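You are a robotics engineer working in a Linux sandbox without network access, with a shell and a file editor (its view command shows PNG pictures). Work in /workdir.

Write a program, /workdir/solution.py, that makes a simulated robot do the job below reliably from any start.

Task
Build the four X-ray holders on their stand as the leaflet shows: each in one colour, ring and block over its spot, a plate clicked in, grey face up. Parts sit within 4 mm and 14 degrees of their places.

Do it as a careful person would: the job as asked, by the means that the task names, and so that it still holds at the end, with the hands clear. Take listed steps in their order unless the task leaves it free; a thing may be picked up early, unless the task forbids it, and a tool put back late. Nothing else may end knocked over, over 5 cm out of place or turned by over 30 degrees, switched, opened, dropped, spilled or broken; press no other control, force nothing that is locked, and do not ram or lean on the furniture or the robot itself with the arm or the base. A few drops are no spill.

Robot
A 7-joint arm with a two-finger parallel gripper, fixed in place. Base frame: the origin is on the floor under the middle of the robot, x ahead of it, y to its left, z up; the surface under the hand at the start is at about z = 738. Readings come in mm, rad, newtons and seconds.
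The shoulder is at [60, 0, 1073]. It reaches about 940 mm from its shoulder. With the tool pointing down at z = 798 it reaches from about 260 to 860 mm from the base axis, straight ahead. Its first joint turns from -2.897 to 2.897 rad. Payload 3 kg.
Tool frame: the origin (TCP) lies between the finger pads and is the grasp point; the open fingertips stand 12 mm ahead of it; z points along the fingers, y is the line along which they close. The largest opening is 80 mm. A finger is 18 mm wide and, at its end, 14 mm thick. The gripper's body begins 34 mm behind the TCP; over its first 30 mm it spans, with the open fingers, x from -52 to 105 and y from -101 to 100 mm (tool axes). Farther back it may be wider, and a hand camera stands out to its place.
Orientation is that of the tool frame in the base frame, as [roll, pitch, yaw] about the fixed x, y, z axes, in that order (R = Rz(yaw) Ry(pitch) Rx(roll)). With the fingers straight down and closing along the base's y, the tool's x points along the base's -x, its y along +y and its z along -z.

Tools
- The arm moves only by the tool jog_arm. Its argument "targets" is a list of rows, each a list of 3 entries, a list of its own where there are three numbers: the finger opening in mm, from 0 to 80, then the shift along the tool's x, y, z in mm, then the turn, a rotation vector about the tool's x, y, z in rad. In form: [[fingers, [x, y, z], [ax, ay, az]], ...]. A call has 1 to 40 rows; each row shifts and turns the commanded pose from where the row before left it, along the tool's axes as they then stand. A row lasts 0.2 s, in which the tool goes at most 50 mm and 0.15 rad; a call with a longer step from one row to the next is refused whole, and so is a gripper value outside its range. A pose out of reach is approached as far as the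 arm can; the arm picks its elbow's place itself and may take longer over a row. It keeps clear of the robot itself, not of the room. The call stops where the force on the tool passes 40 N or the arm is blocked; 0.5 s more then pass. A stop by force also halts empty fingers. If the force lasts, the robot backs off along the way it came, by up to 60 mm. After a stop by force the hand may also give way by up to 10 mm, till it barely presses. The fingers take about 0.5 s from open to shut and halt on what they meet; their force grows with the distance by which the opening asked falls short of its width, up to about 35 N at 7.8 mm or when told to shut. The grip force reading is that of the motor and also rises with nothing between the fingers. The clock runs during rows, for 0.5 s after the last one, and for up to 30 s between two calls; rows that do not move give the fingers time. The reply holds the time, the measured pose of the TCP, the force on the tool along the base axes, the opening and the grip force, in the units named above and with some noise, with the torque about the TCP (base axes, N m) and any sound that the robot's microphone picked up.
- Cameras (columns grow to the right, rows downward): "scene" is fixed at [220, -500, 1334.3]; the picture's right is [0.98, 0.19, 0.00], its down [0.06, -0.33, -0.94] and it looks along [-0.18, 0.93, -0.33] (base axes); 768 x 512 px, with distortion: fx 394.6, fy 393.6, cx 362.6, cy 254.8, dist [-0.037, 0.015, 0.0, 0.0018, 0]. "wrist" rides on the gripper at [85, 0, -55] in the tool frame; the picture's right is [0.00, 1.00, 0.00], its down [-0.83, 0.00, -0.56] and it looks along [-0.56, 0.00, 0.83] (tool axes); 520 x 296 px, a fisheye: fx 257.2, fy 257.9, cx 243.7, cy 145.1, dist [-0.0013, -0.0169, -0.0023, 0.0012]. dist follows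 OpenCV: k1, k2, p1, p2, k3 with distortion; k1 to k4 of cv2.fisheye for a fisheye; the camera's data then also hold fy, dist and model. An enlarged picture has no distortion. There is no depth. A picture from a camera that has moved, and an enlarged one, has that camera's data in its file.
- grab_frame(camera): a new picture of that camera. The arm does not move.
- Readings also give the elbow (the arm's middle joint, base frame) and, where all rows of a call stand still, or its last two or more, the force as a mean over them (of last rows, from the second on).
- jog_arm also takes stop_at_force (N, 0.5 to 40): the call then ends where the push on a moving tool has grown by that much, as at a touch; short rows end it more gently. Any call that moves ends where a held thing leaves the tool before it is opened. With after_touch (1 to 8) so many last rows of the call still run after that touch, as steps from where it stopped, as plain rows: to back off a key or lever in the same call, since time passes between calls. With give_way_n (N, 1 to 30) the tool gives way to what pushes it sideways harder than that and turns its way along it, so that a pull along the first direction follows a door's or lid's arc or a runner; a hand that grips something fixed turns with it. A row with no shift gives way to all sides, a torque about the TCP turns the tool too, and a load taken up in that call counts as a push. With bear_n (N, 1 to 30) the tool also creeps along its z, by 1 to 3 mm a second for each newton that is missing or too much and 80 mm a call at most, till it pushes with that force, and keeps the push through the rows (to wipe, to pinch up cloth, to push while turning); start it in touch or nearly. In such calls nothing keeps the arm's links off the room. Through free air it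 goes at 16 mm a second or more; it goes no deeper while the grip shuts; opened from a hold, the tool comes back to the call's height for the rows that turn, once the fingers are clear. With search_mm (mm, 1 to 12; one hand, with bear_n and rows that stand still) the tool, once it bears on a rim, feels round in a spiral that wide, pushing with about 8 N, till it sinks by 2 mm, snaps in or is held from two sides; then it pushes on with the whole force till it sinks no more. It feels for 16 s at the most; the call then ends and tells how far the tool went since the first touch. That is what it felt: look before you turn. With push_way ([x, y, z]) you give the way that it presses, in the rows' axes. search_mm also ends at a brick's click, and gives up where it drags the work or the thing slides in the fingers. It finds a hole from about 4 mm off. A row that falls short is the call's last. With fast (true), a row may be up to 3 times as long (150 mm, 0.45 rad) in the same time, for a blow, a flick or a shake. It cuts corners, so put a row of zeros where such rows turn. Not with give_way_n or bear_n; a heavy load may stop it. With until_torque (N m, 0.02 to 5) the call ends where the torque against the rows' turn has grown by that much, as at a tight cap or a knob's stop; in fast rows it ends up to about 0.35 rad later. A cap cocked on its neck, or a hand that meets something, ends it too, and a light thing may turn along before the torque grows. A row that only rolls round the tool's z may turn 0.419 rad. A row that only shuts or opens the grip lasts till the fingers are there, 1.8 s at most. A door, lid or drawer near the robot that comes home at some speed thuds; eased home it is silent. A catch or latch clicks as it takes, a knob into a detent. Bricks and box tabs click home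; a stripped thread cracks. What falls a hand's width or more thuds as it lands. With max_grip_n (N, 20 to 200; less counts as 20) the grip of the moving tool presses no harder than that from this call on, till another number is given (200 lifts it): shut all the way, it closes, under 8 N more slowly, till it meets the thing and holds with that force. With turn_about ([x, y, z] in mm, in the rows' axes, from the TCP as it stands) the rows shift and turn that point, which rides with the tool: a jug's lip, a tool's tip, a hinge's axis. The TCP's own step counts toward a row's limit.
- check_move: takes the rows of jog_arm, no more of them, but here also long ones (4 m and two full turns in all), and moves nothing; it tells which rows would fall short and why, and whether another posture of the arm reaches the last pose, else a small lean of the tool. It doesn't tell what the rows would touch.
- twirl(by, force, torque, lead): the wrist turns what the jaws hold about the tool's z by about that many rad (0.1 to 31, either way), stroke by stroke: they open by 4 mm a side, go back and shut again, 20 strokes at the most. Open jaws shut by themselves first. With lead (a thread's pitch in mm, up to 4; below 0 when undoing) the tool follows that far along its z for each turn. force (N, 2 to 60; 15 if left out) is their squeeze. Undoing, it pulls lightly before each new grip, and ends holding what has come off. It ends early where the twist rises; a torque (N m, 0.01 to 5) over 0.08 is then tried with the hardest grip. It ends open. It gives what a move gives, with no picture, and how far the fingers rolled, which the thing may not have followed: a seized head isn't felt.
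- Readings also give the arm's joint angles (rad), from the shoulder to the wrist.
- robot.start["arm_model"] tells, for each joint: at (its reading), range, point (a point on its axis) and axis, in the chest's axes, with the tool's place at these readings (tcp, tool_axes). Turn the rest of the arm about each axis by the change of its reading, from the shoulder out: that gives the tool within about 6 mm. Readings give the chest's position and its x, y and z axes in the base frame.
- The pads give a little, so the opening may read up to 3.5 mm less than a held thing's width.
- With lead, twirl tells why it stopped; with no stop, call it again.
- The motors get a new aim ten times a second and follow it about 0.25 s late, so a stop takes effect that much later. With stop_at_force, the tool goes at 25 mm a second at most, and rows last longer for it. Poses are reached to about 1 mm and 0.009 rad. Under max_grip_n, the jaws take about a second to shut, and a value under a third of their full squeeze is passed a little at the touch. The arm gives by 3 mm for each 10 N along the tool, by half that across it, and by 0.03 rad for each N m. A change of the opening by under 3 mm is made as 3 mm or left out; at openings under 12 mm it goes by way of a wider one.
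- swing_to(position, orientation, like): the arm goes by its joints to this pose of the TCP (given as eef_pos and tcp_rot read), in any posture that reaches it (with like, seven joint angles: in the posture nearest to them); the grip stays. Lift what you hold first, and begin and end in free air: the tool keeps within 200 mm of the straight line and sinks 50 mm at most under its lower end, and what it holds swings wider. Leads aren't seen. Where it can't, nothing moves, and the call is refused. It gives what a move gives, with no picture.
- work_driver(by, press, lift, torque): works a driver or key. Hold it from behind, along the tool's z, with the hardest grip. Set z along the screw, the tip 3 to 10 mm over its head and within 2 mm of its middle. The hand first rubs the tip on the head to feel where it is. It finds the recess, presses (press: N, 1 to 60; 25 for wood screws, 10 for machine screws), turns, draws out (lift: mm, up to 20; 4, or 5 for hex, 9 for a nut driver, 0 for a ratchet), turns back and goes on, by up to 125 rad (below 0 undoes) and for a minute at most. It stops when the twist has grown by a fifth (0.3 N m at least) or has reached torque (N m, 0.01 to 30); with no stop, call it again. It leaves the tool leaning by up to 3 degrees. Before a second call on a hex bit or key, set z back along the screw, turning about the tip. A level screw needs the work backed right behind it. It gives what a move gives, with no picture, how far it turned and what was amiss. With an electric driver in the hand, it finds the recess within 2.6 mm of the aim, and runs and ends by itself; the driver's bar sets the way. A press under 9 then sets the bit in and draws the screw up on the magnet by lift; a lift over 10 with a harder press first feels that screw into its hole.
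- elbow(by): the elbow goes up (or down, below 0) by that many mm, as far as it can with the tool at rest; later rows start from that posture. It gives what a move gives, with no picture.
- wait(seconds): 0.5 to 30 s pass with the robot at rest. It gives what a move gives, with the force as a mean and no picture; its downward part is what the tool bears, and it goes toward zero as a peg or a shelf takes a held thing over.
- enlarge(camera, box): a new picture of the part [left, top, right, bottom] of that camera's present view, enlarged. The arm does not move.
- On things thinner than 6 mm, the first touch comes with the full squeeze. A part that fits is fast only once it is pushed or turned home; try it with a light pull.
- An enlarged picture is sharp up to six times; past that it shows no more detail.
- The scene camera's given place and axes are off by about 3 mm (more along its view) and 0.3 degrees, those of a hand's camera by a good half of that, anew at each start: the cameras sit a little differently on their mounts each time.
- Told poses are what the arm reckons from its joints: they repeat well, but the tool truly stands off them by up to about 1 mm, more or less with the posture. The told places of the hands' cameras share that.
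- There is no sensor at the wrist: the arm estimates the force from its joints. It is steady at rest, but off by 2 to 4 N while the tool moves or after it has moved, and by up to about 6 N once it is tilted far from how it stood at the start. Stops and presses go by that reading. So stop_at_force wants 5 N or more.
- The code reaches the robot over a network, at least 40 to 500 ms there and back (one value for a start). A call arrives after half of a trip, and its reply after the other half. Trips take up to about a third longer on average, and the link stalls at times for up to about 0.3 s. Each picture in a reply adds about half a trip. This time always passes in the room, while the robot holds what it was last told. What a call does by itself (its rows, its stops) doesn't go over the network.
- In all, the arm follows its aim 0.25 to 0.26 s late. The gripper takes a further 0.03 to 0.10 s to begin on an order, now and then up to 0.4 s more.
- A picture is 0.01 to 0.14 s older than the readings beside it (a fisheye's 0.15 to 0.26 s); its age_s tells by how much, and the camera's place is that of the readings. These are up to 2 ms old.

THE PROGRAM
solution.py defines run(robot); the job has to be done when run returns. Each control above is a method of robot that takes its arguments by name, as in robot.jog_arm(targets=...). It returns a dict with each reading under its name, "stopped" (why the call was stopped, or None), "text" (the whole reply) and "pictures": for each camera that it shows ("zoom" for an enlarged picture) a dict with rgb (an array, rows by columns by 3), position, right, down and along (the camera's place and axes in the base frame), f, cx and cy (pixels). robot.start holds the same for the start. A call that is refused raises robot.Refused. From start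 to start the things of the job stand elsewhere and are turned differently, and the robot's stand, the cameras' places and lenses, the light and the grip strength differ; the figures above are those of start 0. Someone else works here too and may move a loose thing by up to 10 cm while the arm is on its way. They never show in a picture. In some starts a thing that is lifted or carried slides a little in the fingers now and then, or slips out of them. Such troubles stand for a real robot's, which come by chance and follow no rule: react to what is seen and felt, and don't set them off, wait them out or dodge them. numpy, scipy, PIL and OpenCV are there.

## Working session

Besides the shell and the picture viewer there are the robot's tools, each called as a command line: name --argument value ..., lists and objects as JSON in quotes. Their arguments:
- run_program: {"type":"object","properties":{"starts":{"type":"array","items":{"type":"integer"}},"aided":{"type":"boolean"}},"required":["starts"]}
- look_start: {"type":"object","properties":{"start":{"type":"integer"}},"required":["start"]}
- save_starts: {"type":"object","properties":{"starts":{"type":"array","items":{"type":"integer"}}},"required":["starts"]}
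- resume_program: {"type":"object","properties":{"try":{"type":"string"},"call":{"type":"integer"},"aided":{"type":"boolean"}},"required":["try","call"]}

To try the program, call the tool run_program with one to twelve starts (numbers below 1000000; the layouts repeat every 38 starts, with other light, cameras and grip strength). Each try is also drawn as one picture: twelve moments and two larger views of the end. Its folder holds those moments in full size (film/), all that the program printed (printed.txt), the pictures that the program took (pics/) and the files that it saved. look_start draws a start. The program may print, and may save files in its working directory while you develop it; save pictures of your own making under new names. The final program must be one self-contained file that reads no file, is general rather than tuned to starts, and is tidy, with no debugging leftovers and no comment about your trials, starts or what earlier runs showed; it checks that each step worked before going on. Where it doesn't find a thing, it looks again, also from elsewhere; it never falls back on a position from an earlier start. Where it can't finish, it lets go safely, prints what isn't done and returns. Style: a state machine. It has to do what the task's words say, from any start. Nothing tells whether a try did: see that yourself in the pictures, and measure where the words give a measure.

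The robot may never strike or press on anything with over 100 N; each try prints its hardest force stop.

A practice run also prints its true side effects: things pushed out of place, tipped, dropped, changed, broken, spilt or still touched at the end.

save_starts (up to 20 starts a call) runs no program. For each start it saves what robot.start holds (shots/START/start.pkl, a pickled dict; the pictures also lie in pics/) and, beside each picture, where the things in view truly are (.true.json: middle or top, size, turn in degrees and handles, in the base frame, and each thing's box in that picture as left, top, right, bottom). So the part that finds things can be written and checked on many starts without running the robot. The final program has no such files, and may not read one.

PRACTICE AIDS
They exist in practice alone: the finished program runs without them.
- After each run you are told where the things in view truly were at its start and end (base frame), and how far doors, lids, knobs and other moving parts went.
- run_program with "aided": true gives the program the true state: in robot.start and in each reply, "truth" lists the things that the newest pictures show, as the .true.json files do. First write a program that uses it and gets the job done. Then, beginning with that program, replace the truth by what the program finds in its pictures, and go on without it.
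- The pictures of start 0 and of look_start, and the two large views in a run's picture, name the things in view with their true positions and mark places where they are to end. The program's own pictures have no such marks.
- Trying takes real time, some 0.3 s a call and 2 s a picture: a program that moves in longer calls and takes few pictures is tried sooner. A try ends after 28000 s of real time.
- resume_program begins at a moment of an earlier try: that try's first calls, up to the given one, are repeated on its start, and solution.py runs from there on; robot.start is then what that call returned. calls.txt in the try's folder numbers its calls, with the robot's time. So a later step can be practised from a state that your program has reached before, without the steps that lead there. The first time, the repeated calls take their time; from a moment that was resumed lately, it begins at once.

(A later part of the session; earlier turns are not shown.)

```bash
cd /workdir && cat src/40_arm.py src/50_plan.py
```

```text
# ---------------------------------------------------------------- the robot

LINKS = np.array([[60, 0, 1073], [0, 0, 0], [0, 0, 316], [82.5, 0, 0], [-82.5, 0, 384], [0, 0, 0], [-88, 0, 207.0]])
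JOINTS_LOW = np.array([-2.7, -1.6, -1.2, 0.72, -2.0, -0.42, -3.52])
JOINTS_HIGH = np.array([2.7, 1.6, 1.2, 2.9, 2.0, 3.0, 1.95])
SURFACE_Z = 738.0
POINTING_DOWN = turn(Y * np.pi)


class Setback(Exception):
    """A step did not go as planned."""


def forward(joints):
    """For rows of joint angles: the tool's poses, and the joints' places and axes (base frame)."""
    count = len(joints)
    poses, places, axes = np.tile(np.eye(4), (count, 1, 1)), [], []
    for k, link in enumerate(LINKS):
        i, j, axis = (2, 0, 1) if k % 2 else (0, 1, 2)
        step = np.tile(shift(*link), (count, 1, 1))
        step[:, i, i] = step[:, j, j] = np.cos(joints[:, k])
        step[:, j, i], step[:, i, j] = np.sin(joints[:, k]), -np.sin(joints[:, k])
        poses = poses @ step
        places.append(poses[:, :3, 3])
        axes.append(poses[:, :3, axis])
    return poses, np.stack(places, 1), np.stack(axes, 1)


def postures(goals):
    """Joint angles with a raised elbow for tool poses (base frame), and which of them are in easy reach."""
    wrist = goals[:, :3, 3] - 207 * goals[:, :3, 2] - LINKS[0]
    heading = np.arctan2(wrist[:, 1], wrist[:, 0])
    yaw = np.arctan2(-goals[:, 0, 1] - goals[:, 1, 0], goals[:, 1, 1] - goals[:, 0, 0])
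    joints = np.tile([0, 0.5, 0, 1.7, 0, 0.95, 0], (len(goals), 1))
    joints[:, 0], joints[:, 6] = heading, (heading - yaw + 1.25 * np.pi) % (2 * np.pi) - 1.25 * np.pi
    for pull in [0.4] * 22 + [0] * 4:
        poses, places, axes = forward(joints)
        turns = Rotation.from_matrix(goals[:, :3, :3] @ poses[:, :3, :3].swapaxes(1, 2)).as_rotvec()
        error = np.c_[(goals - poses)[:, :3, 3] / 400, turns]
        slopes = np.concatenate([np.cross(axes, places[:, -1:] - places) / 400, axes], 2)
        beyond = joints - np.clip(joints, JOINTS_LOW + 0.15, JOINTS_HIGH - 0.15)
        wish = -pull * (joints * [0, 0, 1, 0, 0.5, 0, 0] + 3 * beyond)
        rest = error - np.einsum("nj,njk->nk", wish, slopes)
        step = wish + (slopes @ np.linalg.solve(slopes.swapaxes(1, 2) @ slopes + 1e-3 * np.eye(6), rest[..., None]))[..., 0]
        joints = joints + step * np.minimum(1, 0.4 / (np.abs(step).max(1, keepdims=True) + 1e-9))
    return joints, (np.abs(error).max(1) < 1e-3) & ((joints > JOINTS_LOW) & (joints < JOINTS_HIGH)).all(1)


class Hand:
    """The robot's hand and its camera, moved by poses in the working frame."""

    def __init__(self, robot):
        self.robot = robot
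        self.frame, self.mount, self.white = np.eye(4), MOUNT, np.ones(3)
        self.lens = None
        self.clicked = False
        self.read(robot.start)
        self.aim, self.opening, self.steady = self.pose, min(self.width, 80.0), True

    def work_in(self, frame):
        change = inv(frame) @ self.frame
        self.frame, self.pose, self.aim = frame, change @ self.pose, change @ self.aim

    def read(self, reply):
        pose = shift(*reply["eef_pos"])
        pose[:3, :3] = Rotation.from_euler("xyz", reply["tcp_rot"]).as_matrix()
        self.pose = inv(self.frame) @ pose
        self.joints = np.array(reply["joint angles"], float)
        self.width = reply["width"]
        self.push = reply.get("mean force", reply["force"])[2]
        self.clicked |= any(sound in str(reply.get("heard")) for sound in ("snap", "click"))

    def call(self, control, **arguments):
        """Runs a control that moves; tells whether it ran to its end."""
        try:
            reply = getattr(self.robot, control)(**arguments)
        except self.robot.Refused as refusal:
            raise Setback(f"{control} was refused: {refusal}") from None
        self.read(reply)
        return not reply["stopped"] and "out of reach" not in reply["text"]

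    def move(self, goal, speed=200, rest=0, **options):
        """Goes straight to a pose at about that speed in mm/s; tells whether it got there unstopped."""
        length, degrees = apart(self.aim, goal)
        count = int(max(1, np.ceil(length / (0.2 * speed)), np.ceil(degrees / 7)))
        way = [between(self.aim, goal, k / count) for k in range(count + 1)] + [goal] * rest
        steps = [twist(inv(a) @ b).round(6).tolist() for a, b in zip(way, way[1:])]
        rows = [[float(self.opening), step[:3], step[3:]] for step in steps]
        arrived = all(self.call("jog_arm", targets=rows[k:k + 40], **options) for k in range(0, len(rows), 40))
        self.aim, self.steady = goal if arrived else self.pose, arrived and rest >= 2
        return arrived

    def go(self, goal, speed=200, rest=0, **options):
        """A move through free air."""
        if not self.move(goal, speed, rest, **options):
            raise Setback("the arm stopped on its way")
        length, degrees = apart(self.pose, goal)
        if length > 2 or degrees > 1:
            self.aim = self.pose

    def creep(self, goal, point):
        """Sinks to a pose in steps; each takes out the sideways error that is left at a point in tool axes."""
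        for left in (4.5, 3, 1.5, 0):
            error = place(goal, point) - place(self.pose, point)
            self.go(shift(*error * [0.8, 0.8, 1] + left * Z) @ self.aim, 50, rest=1)

    def approach(self, goal):
        """Goes gently to a pose at which the fingertips may just touch the ground, and eases off if they do."""
        near = between(goal, self.aim, min(1, 5 / max(apart(goal, self.aim)[0], 1)))
        if not (self.move(near, 25, stop_at_force=8) and self.move(goal, 8, rest=1, stop_at_force=8)):
            if apart(self.pose, goal)[0] > 2.5:
                raise Setback("the fingers met something")
            self.move(shift(z=0.3) @ self.pose)

    def sink(self, depth, force, speed):
        """Goes straight down by that depth, or till the push has grown by that force."""
        return self.move(shift(z=-depth) @ self.aim, speed, rest=1, stop_at_force=force)

    def bear_down(self, force, is_home):
        """Pushes down step by step till is_home() or till the push reaches that force, then eases off."""
        for _ in range(24):
            if is_home() or self.push > force or not self.move(shift(z=-2.5) @ self.aim, rest=1):
                break
        home = is_home()
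        self.move(shift(z=self.pose[2, 3] - self.aim[2, 3]) @ self.aim, 50)
        return home

    def swing(self, goal, joints, halvings=3):
        """Goes to a pose by turning all joints evenly; a way that is refused is tried in two halves."""
        base = self.frame @ goal
        try:
            arrived = self.call("swing_to", position=base[:3, 3].tolist(), like=joints.tolist(),
                                orientation=Rotation.from_matrix(base[:3, :3]).as_euler("xyz").tolist())
        except Setback:
            if not halvings:
                raise
            halfway = (self.joints + joints) / 2
            self.swing(inv(self.frame) @ forward(halfway[None])[0][0], halfway, halvings - 1)
            return self.swing(goal, joints, halvings - 1)
        self.aim, self.steady = goal if arrived else self.pose, False
        if not arrived:
            raise Setback("the arm stopped on its way")

    def grip(self, opening, **options):
        self.opening = opening
        self.move(self.aim, rest=2, **options)

    def reaches(self, poses):
        return postures(self.frame @ np.reshape(poses, (-1, 4, 4)))

    def shoulder(self):
        return place(inv(self.frame), LINKS[0])

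    def outward(self, point):
        """The level direction from the robot's shoulder to a point."""
        return unit((point - self.shoulder()) * [1, 1, 0])

    def bodies(self, tool):
        """The fingers and the palm as they stand now."""
        fingers = [(FINGER, tool @ turn(Z * a) @ shift(y=self.width / 2 - 0.7)) for a in (0, np.pi)]
        return fingers + [(PALM, tool)]

    def photo(self, points=None):
        """A picture of the whole view, or an enlarged one of the part that holds the points."""
        if not self.steady:
            self.steady = self.call("wait", seconds=0.5)
        if points is None:
            data = self.robot.grab_frame(camera="wrist")["pictures"]["wrist"]
            self.lens = Lens(data)
            rgb = data["rgb"].reshape(-1, 3).astype(float)
            rgb = rgb[(rgb.min(1) > 40) & (rgb.max(1) < 250)]
            self.white = np.median(rgb / rgb.mean(1, keepdims=True), axis=0) if len(rgb) else self.white
        else:
            uv = np.clip(self.lens.pixels(place(inv(self.pose @ self.mount), points)), 0, self.lens.size)
            half = np.minimum(max(np.ptp(uv, axis=0).max() / 2, 42), self.lens.size / 2)
            middle = np.clip((uv.min(0) + uv.max(0)) / 2, half, self.lens.size - half)
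            window = np.r_[middle - half, middle + half].astype(int).tolist()
            data = self.robot.enlarge(camera="wrist", box=window)["pictures"]["zoom"]
        picture = Picture(data, inv(self.frame), self.mount, self.white)
        picture.hand = picture.hiders = self.bodies(picture.tool)
        return picture


# ---------------------------------------------------------------- planning the moves

FINGER_SKIN, PALM_SKIN = np.vstack([FINGER.corners, skin(FINGER.pieces, 6)]), np.vstack([PALM.corners, skin(PALM.pieces, 16)])
NO_LOAD = np.zeros((0, 3))
STANDOFF, TOP_HEIGHT = 45.0, 390
JOINT_LEVERS = (700, 600, 600, 400, 250, 250, 120)
Pick = namedtuple("Pick", "cost grasp pose opening")
Tumble = namedtuple("Tumble", "cost down landing drop")


def up(pose, height):
    return shift(z=height) @ pose


def tilt(tool):
    return angle(tool[..., :3, 2], -Z)


def finger_points(opening):
    points = FINGER_SKIN + Y * opening / 2
    return np.vstack([points, points * [1, -1, 1]])


class Room:
    """The free space among the fixed things and the parts. A part that is missing may be on its seat."""

    def __init__(self, hand, parts):
        self.hand = hand
        known = [(part.kind, part.pose) for part in parts if part.pose is not None]
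        feared = [(part.kind, up(part.seat(), height)) for part in parts if part.pose is None and part.base.done
                  for height in (0, part.kind.lead)]
        points = np.vstack([FIXED_POINTS] + [place(pose, kind.coarse) for kind, pose in known + feared])
        self.points = points[points[:, 2] > ground(points) + 0.7]
        self.bodies = [(FIXTURES, np.eye(4))] + [(kind.solid, pose) for kind, pose in known]
        self.tree = cKDTree(self.points)

    def around(self, points):
        """The points' distance from the nearest thing."""
        return self.tree.query(points, distance_upper_bound=90)[0].min(initial=90)

    def admits(self, kind, pose, depth):
        """Whether a part at that pose would reach no deeper than that into the ground or another thing."""
        points = place(pose, kind.coarse)
        return (points[:, 2] > ground(points, -depth) - depth).all() and all(
            shape.distance(place(inv(at), points)).min() > -depth for shape, at in self.bodies)

    def settled(self, kind, pose):
        """A measured pose kept out of the ground, and set exactly on it if the part lies free there."""
        points, down = place(pose, kind.coarse), -pose[2, :3]
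        rest, floor = kind.landings[(kind.landings @ down).argmax()], ground(points)
        free = self.around(points) > 3 and np.ptp(floor) == 0 and (points[:, 2] - floor).min() < 3 and angle(down, rest) < 8
        if free:
            pose = pose @ about(kind.looks[0][0].middle, tip_onto(rest, down))
            points = place(pose, kind.coarse)
        depth = (ground(points, -3) - points[:, 2]).max()
        return up(pose, depth if free else max(depth, 0))

    def for_hand(self, tool, opening, load=NO_LOAD):
        """The clearance of the hand and its load. Fingertips may brush the ground; the palm keeps off."""
        near = place(inv(tool), self.points)
        near = near[((near > [-80, -130, -300]) & (near < [140, 130, 40])).all(1)]
        fingers, palm, load = (place(tool, points) for points in (finger_points(opening), PALM_SKIN, load))
        return min(finger_room(near[np.abs(near[:, 0]) < 40], opening), PALM.distance(near).min(initial=99) - 3,
                   (fingers[:, 2] - ground(fingers, 1)).min() + 1.8, (palm[:, 2] - ground(palm, 8)).min() - 3,
                   WALL_X - np.abs(palm[:, 0]).max(), self.around(load), (load[:, 2] - ground(load)).min(initial=99))

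    def open_above(self, tool, opening, margin):
        """Whether the hand can come straight down to a pose with that clearance."""
        return all(self.for_hand(up(tool, height), opening) > margin for height in range(0, 141, 20))

    def open_between(self, first, last, load):
        """Whether the hand keeps clear while the joints turn evenly from one posture to another."""
        shares = np.linspace(0, 1, 2 + int(norm((last - first) * JOINT_LEVERS) / 12))
        way = inv(self.hand.frame) @ forward(first + np.outer(shares, last - first))[0]
        return all(self.for_hand(pose, self.hand.width, load) > 15 for pose in way)

    def travel(self, goal, opening, load=NO_LOAD):
        """Takes the hand up, across and down to a pose, by the lowest way that is clear."""
        hand = self.hand
        for height in range(0, TOP_HEIGHT + 1, 30):
            start, end = (up(pose, max(0, height - pose[2, 3])) for pose in (hand.aim, goal))
            first, last = hand.reaches([start, end])[0]
            if start[2, 3] > hand.aim[2, 3]:
                if height < TOP_HEIGHT and not self.open_between(first, last, load):
                    continue
                hand.go(start)
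            if self.open_between(hand.joints, last, load):
                break
        hand.swing(end, last)
        hand.opening = opening
        hand.go(goal, rest=3)

    def viewpoint(self, point, heading, slope, distance, hiders):
        """The clear tool pose that best sees the point from about that heading and slope off the vertical (degrees)."""
        options = sorted(itertools.product(range(-120, 121, 20), (0, -12, 12, -24, 24), (0, 50, 100, 180)),
                         key=lambda option: abs(option[0]) + abs(option[1]) + option[2] / 3)
        poses = []
        for swerve, dip, farther in options:
            pose = turn(Z * rad(heading + swerve)) @ turn(Y * rad(CAMERA_SLOPE - slope - dip)) @ POINTING_DOWN
            poses.append(shift(*(point - place(pose @ MOUNT, Z * (distance + farther)))) @ pose)
        blind = None
        for pose, easy in zip(poses, self.hand.reaches(poses)[1]):
            if easy and self.open_above(pose, 80, 20):
                if not hidden(hiders, place(pose, MOUNT[:3, 3]), point[None]).any():
                    return pose
                blind = pose if blind is None else blind
        return self.hand.aim if blind is None else blind

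    def picks(self, kind, lying, grasps, margin):
        """Yields the ways in which the hand can take a part that lies at that pose, the likeliest first."""
        options = [(grasp, lying @ symmetry) for symmetry in kind.symmetries for grasp in grasps]
        tools = np.array([pose @ grasp.tool for grasp, pose in options]).reshape(-1, 4, 4)
        upright = np.nonzero(tilt(tools) < 75)[0]
        if not len(upright):
            return
        joints, easy = self.hand.reaches(tools[upright])
        easy &= self.hand.reaches(up(tools[upright] @ shift(z=-STANDOFF), 130))[1]
        costs = [options[k][0].cost + 0.1 * tilt(tools[k]) + abs(q[6] + 0.8) for k, q in zip(upright, joints)]
        for cost, k in sorted(zip(np.array(costs)[easy], upright[easy])):
            (grasp, pose), tool = options[k], tools[k]
            best, shut = None, self.for_hand(tool, grasp.width + 2)
            for gap in (14, 9, 5):
                opening, room = min(grasp.width + gap, 80), shut
                for back in (0, 6, 14, 24, 35):
                    room = min(room, self.for_hand(tool @ shift(z=-back), opening)) if room > margin else room
                pick = Pick(cost + 2 * max(0, 4 - room) + 0.6 * (14 - gap), grasp, pose, opening)
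                if room > margin and (best is None or pick.cost < best.cost):
                    best = pick
            if best and self.open_above(tool @ shift(z=-STANDOFF), best.opening, 4):
                yield best

    def mounting(self, part, grasps):
        """Those of the grasps by which the hand can bring the part into its seat."""
        tools = part.seat() @ np.array([grasp.tool for grasp in grasps])
        low, high = up(tools, part.kind.release), up(tools, part.kind.lead + 22)
        easy = self.hand.reaches(low)[1] & self.hand.reaches(high)[1]
        return [grasp for grasp, tool, ok in zip(grasps, low, easy) if ok and self.open_above(tool, grasp.width + 10, 1)]

    def lay_down_pose(self, kind, grasp, finals):
        """A pose for the held part over a clear place of the mat, from which it can be taken better."""
        tool, tumble = grasp.tool, best_tumble(kind, grasp)
        held = tip_onto(tumble.down, -Z) @ shift(*-kind.solid.middle)
        landed = tip_onto(held[:3, :3] @ tumble.landing, -Z) @ held
        held, landed = (up(pose, drop - place(pose, kind.solid.corners)[:, 2].min())
                        for pose, drop in ((held, tumble.drop), (landed, 0)))
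        better = finals if is_easy(kind, tumble) else [other for other, after in tumbles(kind) if is_easy(kind, after)]
        spots = [np.array([x, y, 0.0]) for x in range(-290, 291, 20) for y in range(-230, 0, 20)]
        spots = sorted((spot for spot in spots if ground(spot, 45) == 0), key=lambda spot: (
            0.03 * norm(spot - self.hand.pose[:3, 3]) + 0.08 * norm(spot - self.hand.shoulder())
            - min(self.around([spot + 10 * Z]), kind.solid.radius + 20)))
        for spot in spots[:12] + spots[12:60:6]:
            places = [shift(*spot) @ turn(Z * yaw) for yaw in rad(np.arange(0, 360, 20))]
            places.sort(key=lambda at: angle((at @ landed)[:3, :3] @ kind.back, self.hand.outward(spot)))
            for at, easy in zip(places, self.hand.reaches(np.array(places) @ held @ tool)[1]):
                points = place(at @ held, kind.coarse)
                if not easy or ground(points, -3).any() or ground(points, 10).any() or self.around(points) < 10:
                    continue
                if all(self.open_above(at @ held @ tool @ shift(z=-back), grasp.width + 10, 1.2)
                       for back in (0, 20, STANDOFF)) and any(self.picks(kind, at @ landed, better, 1.5)):
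                    return at @ held
        return None

    def shove(self, kind, pose):
        """A level stroke of the shut fingers that pushes a part into the open: its first and last pose."""
        points, middle = place(pose, kind.coarse), place(pose, kind.weight_at)
        wishes = []
        for heading, length in itertools.product(rad(np.arange(0, 360, 15)), (12, 25, 45)):
            way = turn(Z * heading)[:3, 0]
            passed = [points + way * s for s in np.linspace(5, length, length // 4)]
            end = middle + way * length
            if all(self.around(p) > 1 and (p[:, 2] > ground(p) - 2).all() for p in passed) and end[1] > min(-280, middle[1]):
                astray = norm(end[:2] - np.clip(end[:2], (-280, -230), (280, -170)))
                wishes.append((0.5 * astray - min(self.around(passed[-1]), 22), heading, length))
        axes = [(lean / 5 + abs(np.sin(yaw)), turn(Z * yaw) @ turn(-Y * rad(lean)) @ POINTING_DOWN)
                for yaw in rad(np.arange(0, 360, 30)) for lean in (0, 20, 40, 55)]
        for (_, heading, length), (_, tool) in sorted(itertools.product(sorted(wishes)[:20], axes), key=lambda s: s[0][0] + s[1][0]):
            way, tool = turn(Z * heading)[:3, 0], shift(*middle[:2]) @ turn(Z * heading) @ tool
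            tool = up(tool, -place(tool, finger_points(0))[:, 2].min())
            for height in np.arange(max(points[:, 2].min(), ground(middle)) + 0.8, points[:, 2].max() - 1.5, 3)[:6]:
                stroke = self.stroke(up(tool, height), way, length, points)
                if stroke:
                    return stroke
        return None

    def stroke(self, tool, way, length, points):
        """The ends of a clear stroke through a pose that starts behind the points and moves them by that length."""
        def at(distance):
            return shift(*way * distance) @ tool

        touch = next((s for s in range(-80, 10, 2) if finger_room(place(inv(at(s)), points), 0) < 1), None)
        if touch is None or not all(self.for_hand(at(s), 0) > 1.5 for s in np.linspace(touch - 5, touch + length, 9)):
            return None
        ends = at(touch - 5), at(touch + length)
        beside = all(finger_room(place(inv(up(ends[0], height)), points), 0) > 1 for height in range(0, 100, 10))
        return beside and all(self.open_above(end, 0, 1.5) for end in ends) and self.hand.reaches(ends)[1].all() and ends


def best_tumble(kind, grasp):
    """How to let go of a part that is held like that, so that it settles as near to upright as it can."""
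    level = np.nonzero(kind.downs @ grasp.tool[:3, 2] > 0.3)[0]
    downs, landings, finger = kind.downs[level], kind.landings[level], FINGER.corners + Y * (grasp.width / 2 + 5)
    body, fingers, palm = ((downs @ points.T).max(1) for points in (
        kind.solid.corners, place(grasp.tool, np.vstack([finger, finger * [1, -1, 1]])), place(grasp.tool, PALM.corners)))
    drops = np.maximum(0, np.maximum(fingers, palm + 6) - body)
    left = np.min([3 * angle(landings, bottom) + 110 * k for k, bottom in enumerate(kind.bottoms)], 0)
    doubts = np.exp(-kind.margins[level] / (10 + np.minimum(drops, 10)))
    costs = (left + 0.7 * angle(downs, landings) + 400 * doubts + drops * (1.5 + drops / 20)
             + 100 * np.abs((downs - landings) @ grasp.tool[:3, 1]) + 0.3 * angle(downs, grasp.tool[:3, 2]))
    k = costs.argmin()
    return Tumble(costs[k], downs[k], landings[k], drops[k])


@functools.cache
def tumbles(kind):
    """All grasps of a kind as ways to lay it down, each with its best tumble."""
    pairs = [(grasp, best_tumble(kind, grasp)) for grasp in kind.grasps]
    return [(grasp._replace(cost=2 * grasp.cost + tumble.cost, final=False), tumble) for grasp, tumble in pairs]


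def is_easy(kind, tumble):
    """Whether the part will then lie so that it can be taken and mounted."""
    return angle(tumble.landing, kind.bottoms[0]) < 25
```

```bash
cd /workdir && cat src/60_job.py
```

```text
# ---------------------------------------------------------------- the job

State = enum.Enum("State", "FIND_STAND CALIBRATE SURVEY SEARCH CHOOSE LOCATE PLAN SHOVE GRASP LAY_DOWN CARRY ALIGN "
                           "INSERT VERIFY PRESS RECOVER INSPECT PARK DONE")
MOST_TRIES, MOST_SETBACKS = 20, 80
LIGHT_PUSH, FIRM_PUSH = 10, 29
IN_HAND = (1.2, 0.5, 8, 0.015, 0.15, 0.03)
PROBES = [(0, 0), (0, 0), (0, 1), (0, -1), (1, 0), (-1, 0)]
SURVEY_VIEWS = [(-250, -120, 0), (250, -120, 0), (0, -150, 0)]
SEARCH_VIEWS = [(0, -20, 0), (-150, -200, 0), (200, -200, 0), (0, -20, 70), (0, -20, -70), (330, 40, 0), (420, -200, 0),
                (-400, -150, 0), (-200, 40, 0)]


class Job:
    """The state machine. Each state is a method that returns the next state or raises Setback."""

    def __init__(self, robot):
        self.hand = Hand(robot)
        self.parts, self.grasps = [], []
        self.part = self.pick = self.held = None
        self.setbacks = self.probes = 0

    def run(self):
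        state = State.FIND_STAND
        while state is not State.DONE:
            try:
                state = getattr(self, state.name.lower())()
            except Setback as setback:
                print(f"{state.name}, {self.part or 'the stand'}: {setback}")
                self.setbacks += 1
                state = State.DONE if state in (State.RECOVER, State.PARK) else State.RECOVER
        missing = [str(part) for part in self.parts if not part.done] if self.parts else ["all, as no stand was found"]
        print("Not done: " + "; ".join(missing) if missing else "All four holders are built.")

    # ---- looking

    def room(self, *without):
        return Room(self.hand, [part for part in self.parts if part.pose is not None and part not in without])

    def holder_of(self, part):
        """The part, and what is already mounted of its holder."""
        return [other for other in self.parts if other.colour == part.colour and (other.done or other is part)]

    def mask(self, pictures, *without):
        """Notes what may hide things in the pictures: the hand, and all known parts but those given."""
        for picture in pictures:
            picture.hiders = picture.hand + self.room(*without).bodies
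        return pictures

    def photo(self, points, *without):
        return self.mask([self.hand.photo(points)], *without)[0]

    def look(self, point, size, swerve, slope, distance, *without):
        """A picture of what lies within size of a point, taken from swerve degrees beside the robot's side."""
        outward, room = self.hand.outward(point), self.room()
        heading = np.degrees(np.arctan2(outward[1], outward[0])) + swerve
        room.travel(room.viewpoint(point, heading, slope, distance, self.room(*without).bodies), 80)
        return self.photo(point + size * sphere(30), *without)

    def overview(self, x, y, swerve):
        return self.look(np.array([x, y, 30.0]), 200, swerve, 22, 380)

    def missing(self):
        return [part for kind in STEPS for part in self.parts
                if part.kind is kind and part.pose is None and part.tries < MOST_TRIES]

    def find(self, part, pictures, depth, enough):
        """The best fit of a loose part that lies where it can: at most by depth inside other things."""
        room, known = self.room(part), [] if part.pose is None else [fit_loose(pictures, part, part.pose)]
        return best_of((found for found in itertools.chain(known, finds(pictures, part)) if found.share > POSSIBLE and (
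            part.is_stored(found.pose) or room.admits(part.kind, found.pose, depth))), enough)

    def measure(self, part, swerve):
        """Finds a loose part at or near its known place, from several sides; tells whether it is there."""
        kind = part.kind
        for _ in range(2):
            middle, views = part.middle(), [(-25, 28), (25, 28)]
            if kind is ARM:
                views = views + [(0, 0)] if kind.has_fallen(part.pose) else [(-25, 48), (25, 48)]
            pictures = [self.look(middle, kind.solid.radius + 22, swerve + side, slope, 220, part) for side, slope in views]
            found = self.find(part, pictures[::-1], 3, 0.9)
            part.pose = self.room(part).settled(kind, found.pose) if found.share > LIKELY else None
            if part.pose is None or norm(part.middle() - middle) < 25:
                break
        return part.pose is not None

    def take_note(self, pictures, swerve):
        """Finds the missing parts that the pictures show; those that are not plainly in store get a closer look."""
        unsure = []
        for part in self.missing():
            found = self.find(part, self.mask(pictures), 8, 0.8)
            part.pose = found.pose
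            if found.pose is not None and (found.share < 0.75 or not part.is_stored(found.pose)):
                unsure.append(part)
        for part in sorted(unsure, key=lambda part: part.middle()[0]):
            self.measure(part, swerve)

    def measure_held(self, *also):
        """Measures how the part lies in the fingers, where it may have slid or swung; returns the picture if it shows."""
        hand, part = self.hand, self.part
        self.check_hold()
        corners = place(hand.pose @ self.held, part.kind.solid.corners)
        picture = self.photo(np.vstack([corners + 8 * way for way in sphere(12)] + [corners - 20 * Z, *also]), part)
        pads = picture.tool @ shift(z=PAD_MIDDLE)
        plumb = pads @ turn(Y * np.arctan2(pads[2, 0], pads[2, 2]))
        slips = sorted(itertools.product(range(-72, 73, 6), range(0, 25, 6)), key=lambda slip: abs(slip[0]) + slip[1])
        poses = [up(pads @ turn(Y * rad(swing)) @ shift(z=-PAD_MIDDLE) @ self.held, -slide) for swing, slide in slips]
        found = best_of((fit([picture], part.looks(pose), pose, IN_HAND, WIDE[1:] + (0.5,), plumb) for pose in poses), SURE)
        if found.share < LIKELY:
            return None
        self.held = inv(picture.tool) @ found.pose
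        return picture

    def measure_holder(self, part):
        """Looks at the part's holder from two sides and notes which of its parts sit in their seats."""
        socket, *mounted = self.holder_of(part)
        for sides, slope in (((-30, 30), 52), ((55, -55), 40)):
            point = place(socket.pose, [0, -15, 95])
            pictures = [self.look(point, 75, side, slope, 205, socket, *mounted) for side in sides]
            for other in mounted:
                other.pose = other.seat() if other.base.pose is not None else None
            for other in mounted:
                other.done = other.base.done and self.is_seated(other, self.mask(pictures, other))
            if all(other.done for other in mounted):
                break

    @staticmethod
    def is_seated(part, pictures):
        found = fit_seated(pictures, part)
        if found.share < 0.75:
            higher = [fit_loose(pictures, part, up(part.seat(), height)) for height in np.arange(0, part.kind.lead + 5, 7)]
            found = max([found] + higher, key=merit)
        part.pose = found.pose if found.share > LIKELY else None
        return part.pose is not None and part.is_home()

    def is_holding(self):
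        return self.hand.width > 0.6

    def check_hold(self):
        if not (self.is_holding() and -3 < self.hand.width - self.pick.grasp.width < 2):
            raise Setback("it does not lie in the fingers as it should")

    def let_go(self, way):
        """Opens the fingers a little and draws them off by that shift."""
        hand = self.hand
        if self.held is not None:
            self.part.pose, self.held = hand.pose @ self.held, None
        hand.grip(min(hand.width + 10, 80))
        hand.move(shift(*way) @ hand.aim, 100)

    # ---- the states

    def find_stand(self):
        hand, self.parts = self.hand, []
        hand.work_in(np.eye(4))
        picture = hand.photo()
        coloured = np.argwhere(sum(picture.likeness(colour) for colour in ("teal", "purple", "green")) > 0.6)
        toward = np.median(picture.at_height(coloured[:, ::-1], SURFACE_Z), 0) if len(coloured) > 50 else hand.pose[:3, 3]
        for swerve in rad([0, -25, 25, -50, 50, -75, 75]):
            pose = turn(Z * (np.arctan2(toward[1], toward[0]) + swerve)) @ shift(520, 0, SURFACE_Z + 310) @ POINTING_DOWN
            hand.swing(pose, hand.reaches(pose)[0][0])
            guess = guess_stand(hand.photo(), SURFACE_Z + 25)
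            if guess:
                hand.work_in(guess[0])
                self.parts = [part for x, colour in zip(SOCKETS_X, guess[1]) for part in holder(colour, shift(x))]
                return State.CALIBRATE
        return State.DONE

    def calibrate(self):
        """Measures the stand from three sides, and with it the camera's true place on the hand."""
        hand, sockets = self.hand, [part for part in self.parts if part.kind is STATION]
        looks = [(shape, socket.colour) for shape, socket in zip(STATIONS, sockets)]
        pictures = []
        for swerve, slope, distance in ((0, 35, 380), (-65, 40, 380), (0, 20, 300), (65, 40, 380)):
            pictures.append(self.look(np.array([0, -30, 30.0]), 155, swerve, slope, distance, *sockets))
        rough = fit(pictures[:1], looks, np.eye(4), (20, 20, 20, 0.001, 0.001, 0.1), (20, 14, 10) + WIDE, np.eye(4))
        found, mount = fit_mount(pictures, looks, rough.pose)
        if found.share < 0.5:
            raise Setback("it is not where it seemed to be")
        hand.mount = mount
        hand.work_in(hand.frame @ found.pose)
        return State.SURVEY

    def survey(self):
        """Notes where all loose parts lie, so that the hand keeps clear of them. Any of them may have moved."""
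        pictures = [self.overview(*view) for view in SURVEY_VIEWS]
        for part in self.parts:
            if not part.done and part.pose is not None:
                found = fit_again(self.mask(pictures, part), part, part.pose)
                part.pose = None if found.share < LIKELY and found.length > 40 else part.pose
        self.take_note(pictures, 0)
        return State.SEARCH if self.missing() else State.CHOOSE

    def search(self):
        """Looks from other places for the parts that are still missing."""
        for x, y, swerve in SEARCH_VIEWS:
            swerve += (0, 20, -20)[self.setbacks % 3]
            self.take_note([self.overview(x, y, swerve + side) for side in (-25, 25)], swerve)
            if not self.missing():
                return State.CHOOSE
        for self.part in self.missing():
            self.part.tries += 7
        raise Setback("it is nowhere to be seen")

    def choose(self):
        """The next part in the leaflet's order. A lost one comes first; one that gave trouble waits its turn."""
        for kind in STEPS:
            ready = [part for before, part in zip(self.parts, self.parts[1:]) if part.kind is kind and before.done
                     and not part.done and self.holder_of(part)[-1] is part and part.tries < MOST_TRIES]
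            if ready:
                self.part = min(ready, key=lambda part: (-1, 0) if part.pose is None else (part.tries // 6, part.middle()[1]))
                self.part.tries += 1
                return State.LOCATE
        return State.INSPECT

    def locate(self):
        part = self.part
        if part.pose is None or not self.measure(part, (0, 0, 45, -45)[part.tries % 4]):
            return State.SURVEY
        return State.VERIFY if part.is_in_line() and (part.is_home() or part.presses < 2) else State.PLAN

    def plan(self):
        """Chooses a grip that can mount the part, or else one that can lay it down better."""
        part, kind, room = self.part, self.part.kind, self.room(self.part)
        if part.misses >= 3:
            return State.SHOVE
        self.grasps = self.room(*self.holder_of(part)).mounting(part, [grasp for grasp in kind.grasps if grasp.final])
        for margin in (1.2, 0.3):
            picks = list(itertools.islice(room.picks(kind, part.pose, self.grasps, margin), 12))
            if picks:
                self.pick = min(picks, key=lambda pick: pick.cost)
                return State.GRASP
            for self.pick in itertools.islice(room.picks(kind, part.pose, [grasp for grasp, _ in tumbles(kind)], margin), 16):
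                if room.lay_down_pose(kind, self.pick.grasp, self.grasps) is not None:
                    return State.GRASP
        return State.SHOVE

    def shove(self):
        """Pushes a part that can't be gripped where it lies gently into the open."""
        hand, part = self.hand, self.part
        part.misses = 0
        stroke = self.room(part).shove(part.kind, part.pose)
        if not stroke:
            part.tries += 2
            raise Setback("there is no room to grip it or to push it free")
        self.room().travel(up(stroke[0], 30), 0)
        hand.approach(stroke[0])
        hand.move(up(stroke[1], hand.aim[2, 3] - stroke[0][2, 3]), 20, rest=1, stop_at_force=7)
        hand.go(up(between(hand.aim, stroke[0], 0.15), 30), 60)
        return State.CHOOSE

    def grasp(self):
        hand, part, pick = self.hand, self.part, self.pick
        part.misses += 1
        self.room().travel(pick.pose @ pick.grasp.tool @ shift(z=-STANDOFF), pick.opening)
        found = fit_again([self.photo(part.middle() + (part.kind.solid.radius + 5) * sphere(30), part)], part, pick.pose)
        if found.share < LIKELY or apart(found.pose, pick.pose, pick.grasp.tool[:3, 3])[0] > 3:
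            raise Setback("it has moved")
        hand.approach(found.pose @ pick.grasp.tool)
        hand.grip(0, max_grip_n=20 if part.kind is PLATE else 200)
        self.check_hold()
        self.held, part.misses, part.presses = inv(hand.pose) @ found.pose, 0, 0
        hand.go(up(hand.aim, 35), 50)
        return State.CARRY if pick.grasp.final else State.LAY_DOWN

    def lay_down(self):
        part, room = self.part, self.room(self.part)
        self.measure_held()
        pose = room.lay_down_pose(part.kind, self.pick.grasp._replace(tool=inv(self.held)), self.grasps)
        if pose is None:
            raise Setback("there is no room to lay it down")
        room.travel(up(pose @ inv(self.held), 25), 0, place(self.held, part.kind.coarse))
        self.check_hold()
        if self.hand.sink(20, 6, 25):
            self.hand.sink(4.5, 6, 6)
        self.let_go(-STANDOFF * self.hand.aim[:3, 2])
        if self.pick.grasp.final and part.kind is not ARM:
            self.measure_holder(part.base)
        return State.CHOOSE

    def carry(self):
        part = self.part
        self.check_hold()
        self.room(part).travel(up(part.seat() @ inv(self.held), part.kind.lead + 22), 0, place(self.held, part.kind.coarse))
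        self.probes = 0
        return State.ALIGN

    def align(self):
        """Brings the part right over its seat, by the way in which it is seen to lie in the fingers."""
        hand, part, kind = self.hand, self.part, self.part.kind
        for _ in range(5):
            picture = self.measure_held(place(up(part.seat(), kind.lead - 15), kind.solid.corners * 1.3))
            grasp = self.pick.grasp._replace(tool=inv(self.held))
            if picture is None or not self.room(*self.holder_of(part)).mounting(part, [grasp]):
                break
            part.pose = hand.pose @ self.held
            base = fit_again(self.mask([picture], part.base), part.base, part.base.pose)
            if base.share < 0.35 and base.length > 30:
                break
            part.base.pose = base.pose if base.share > SURE else part.base.pose
            over = shift(*np.multiply(PROBES[self.probes], kind.funnel), kind.lead + 8) @ part.seat() @ inv(self.held)
            length, degrees = apart(hand.pose, over)
            if length < 3 and degrees < 1.5:
                hand.creep(up(over, -6), self.held[:3, 3])
                return State.INSERT
            hand.go(over, 60, rest=2)
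        return State.LAY_DOWN

    def insert(self):
        """Lowers the part into its seat; where it catches, it is aligned anew and tried a little aside."""
        hand, part, kind = self.hand, self.part, self.part.kind
        start, end = hand.aim, up(part.seat() @ inv(self.held), kind.release)[2, 3]
        idle, hand.clicked = hand.push, False

        def is_home():
            return hand.clicked or hand.pose[2, 3] < end - 2 if kind is PLATE else hand.pose[2, 3] < end + 2

        hand.sink(hand.pose[2, 3] - end + 1.5, 7, 20)
        entered = kind is PLATE or hand.pose[2, 3] < start[2, 3] - 6
        if is_home() or hand.bear_down(idle + (FIRM_PUSH if entered else LIGHT_PUSH), is_home):
            part.latched |= hand.clicked
            self.let_go(30 * Z)
            return State.VERIFY
        hand.go(up(start, 8), 50)
        self.probes += 1
        return State.ALIGN if self.probes < len(PROBES) else State.LAY_DOWN

    def verify(self):
        part = self.part
        self.measure_holder(part)
        part.done &= part.latched
        if not part.done and part.base.done and part.pose is not None and part.is_in_line() and part.presses < 2:
            return State.PRESS
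        return State.CHOOSE

    def press(self):
        """Presses a part that stands proud of its seat home with the fingertips."""
        hand, part = self.hand, self.part
        tool, opening = part.kind.push
        part.presses += 1
        end = part.seat() @ tool
        height = part.pose[2, 3] - part.seat()[2, 3] + 8
        self.room().travel(up(end, part.kind.lead + 20), opening)
        idle, hand.clicked = hand.push, False
        hand.sink(part.kind.lead + 20 - height, 7, 25)
        hand.sink(height, 7, 15)
        hand.bear_down(idle + FIRM_PUSH, lambda: hand.clicked or part.kind is not PLATE and hand.pose[2, 3] < end[2, 3] + 1)
        hand.go(up(end, part.kind.lead + 20), 100)
        part.latched = True
        return State.VERIFY

    def recover(self):
        """Frees the hand after a setback. A part that it still holds is laid down, not dropped."""
        hand, part, going_on = self.hand, self.part, self.setbacks < MOST_SETBACKS
        if self.held is not None and not self.is_holding():
            part.pose = self.held = None
        elif self.held is not None and going_on and part.tries < MOST_TRIES + 2:
            part.tries += 1
            hand.move(up(hand.aim, 30), 100)
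            return State.LAY_DOWN
        elif self.held is not None:
            hand.sink(hand.pose[2, 3] - BENCH_Z, 6, 25)
        self.let_go(-30 * hand.aim[:3, 2])
        if not going_on:
            return State.PARK
        return State.FIND_STAND if hand.mount is MOUNT else State.CHOOSE

    def inspect(self):
        """A last look at each holder, as later work may have disturbed it."""
        done = [part for part in self.parts if part.done]
        for self.part in done:
            if self.part.kind is ARM:
                self.measure_holder(self.part)
        return State.PARK if all(part.done for part in done) else State.CHOOSE

    def park(self):
        self.hand.move(up(self.hand.aim, max(0, 280 - self.hand.aim[2, 3])))
        return State.DONE


def run(robot):
    Job(robot).run()
```

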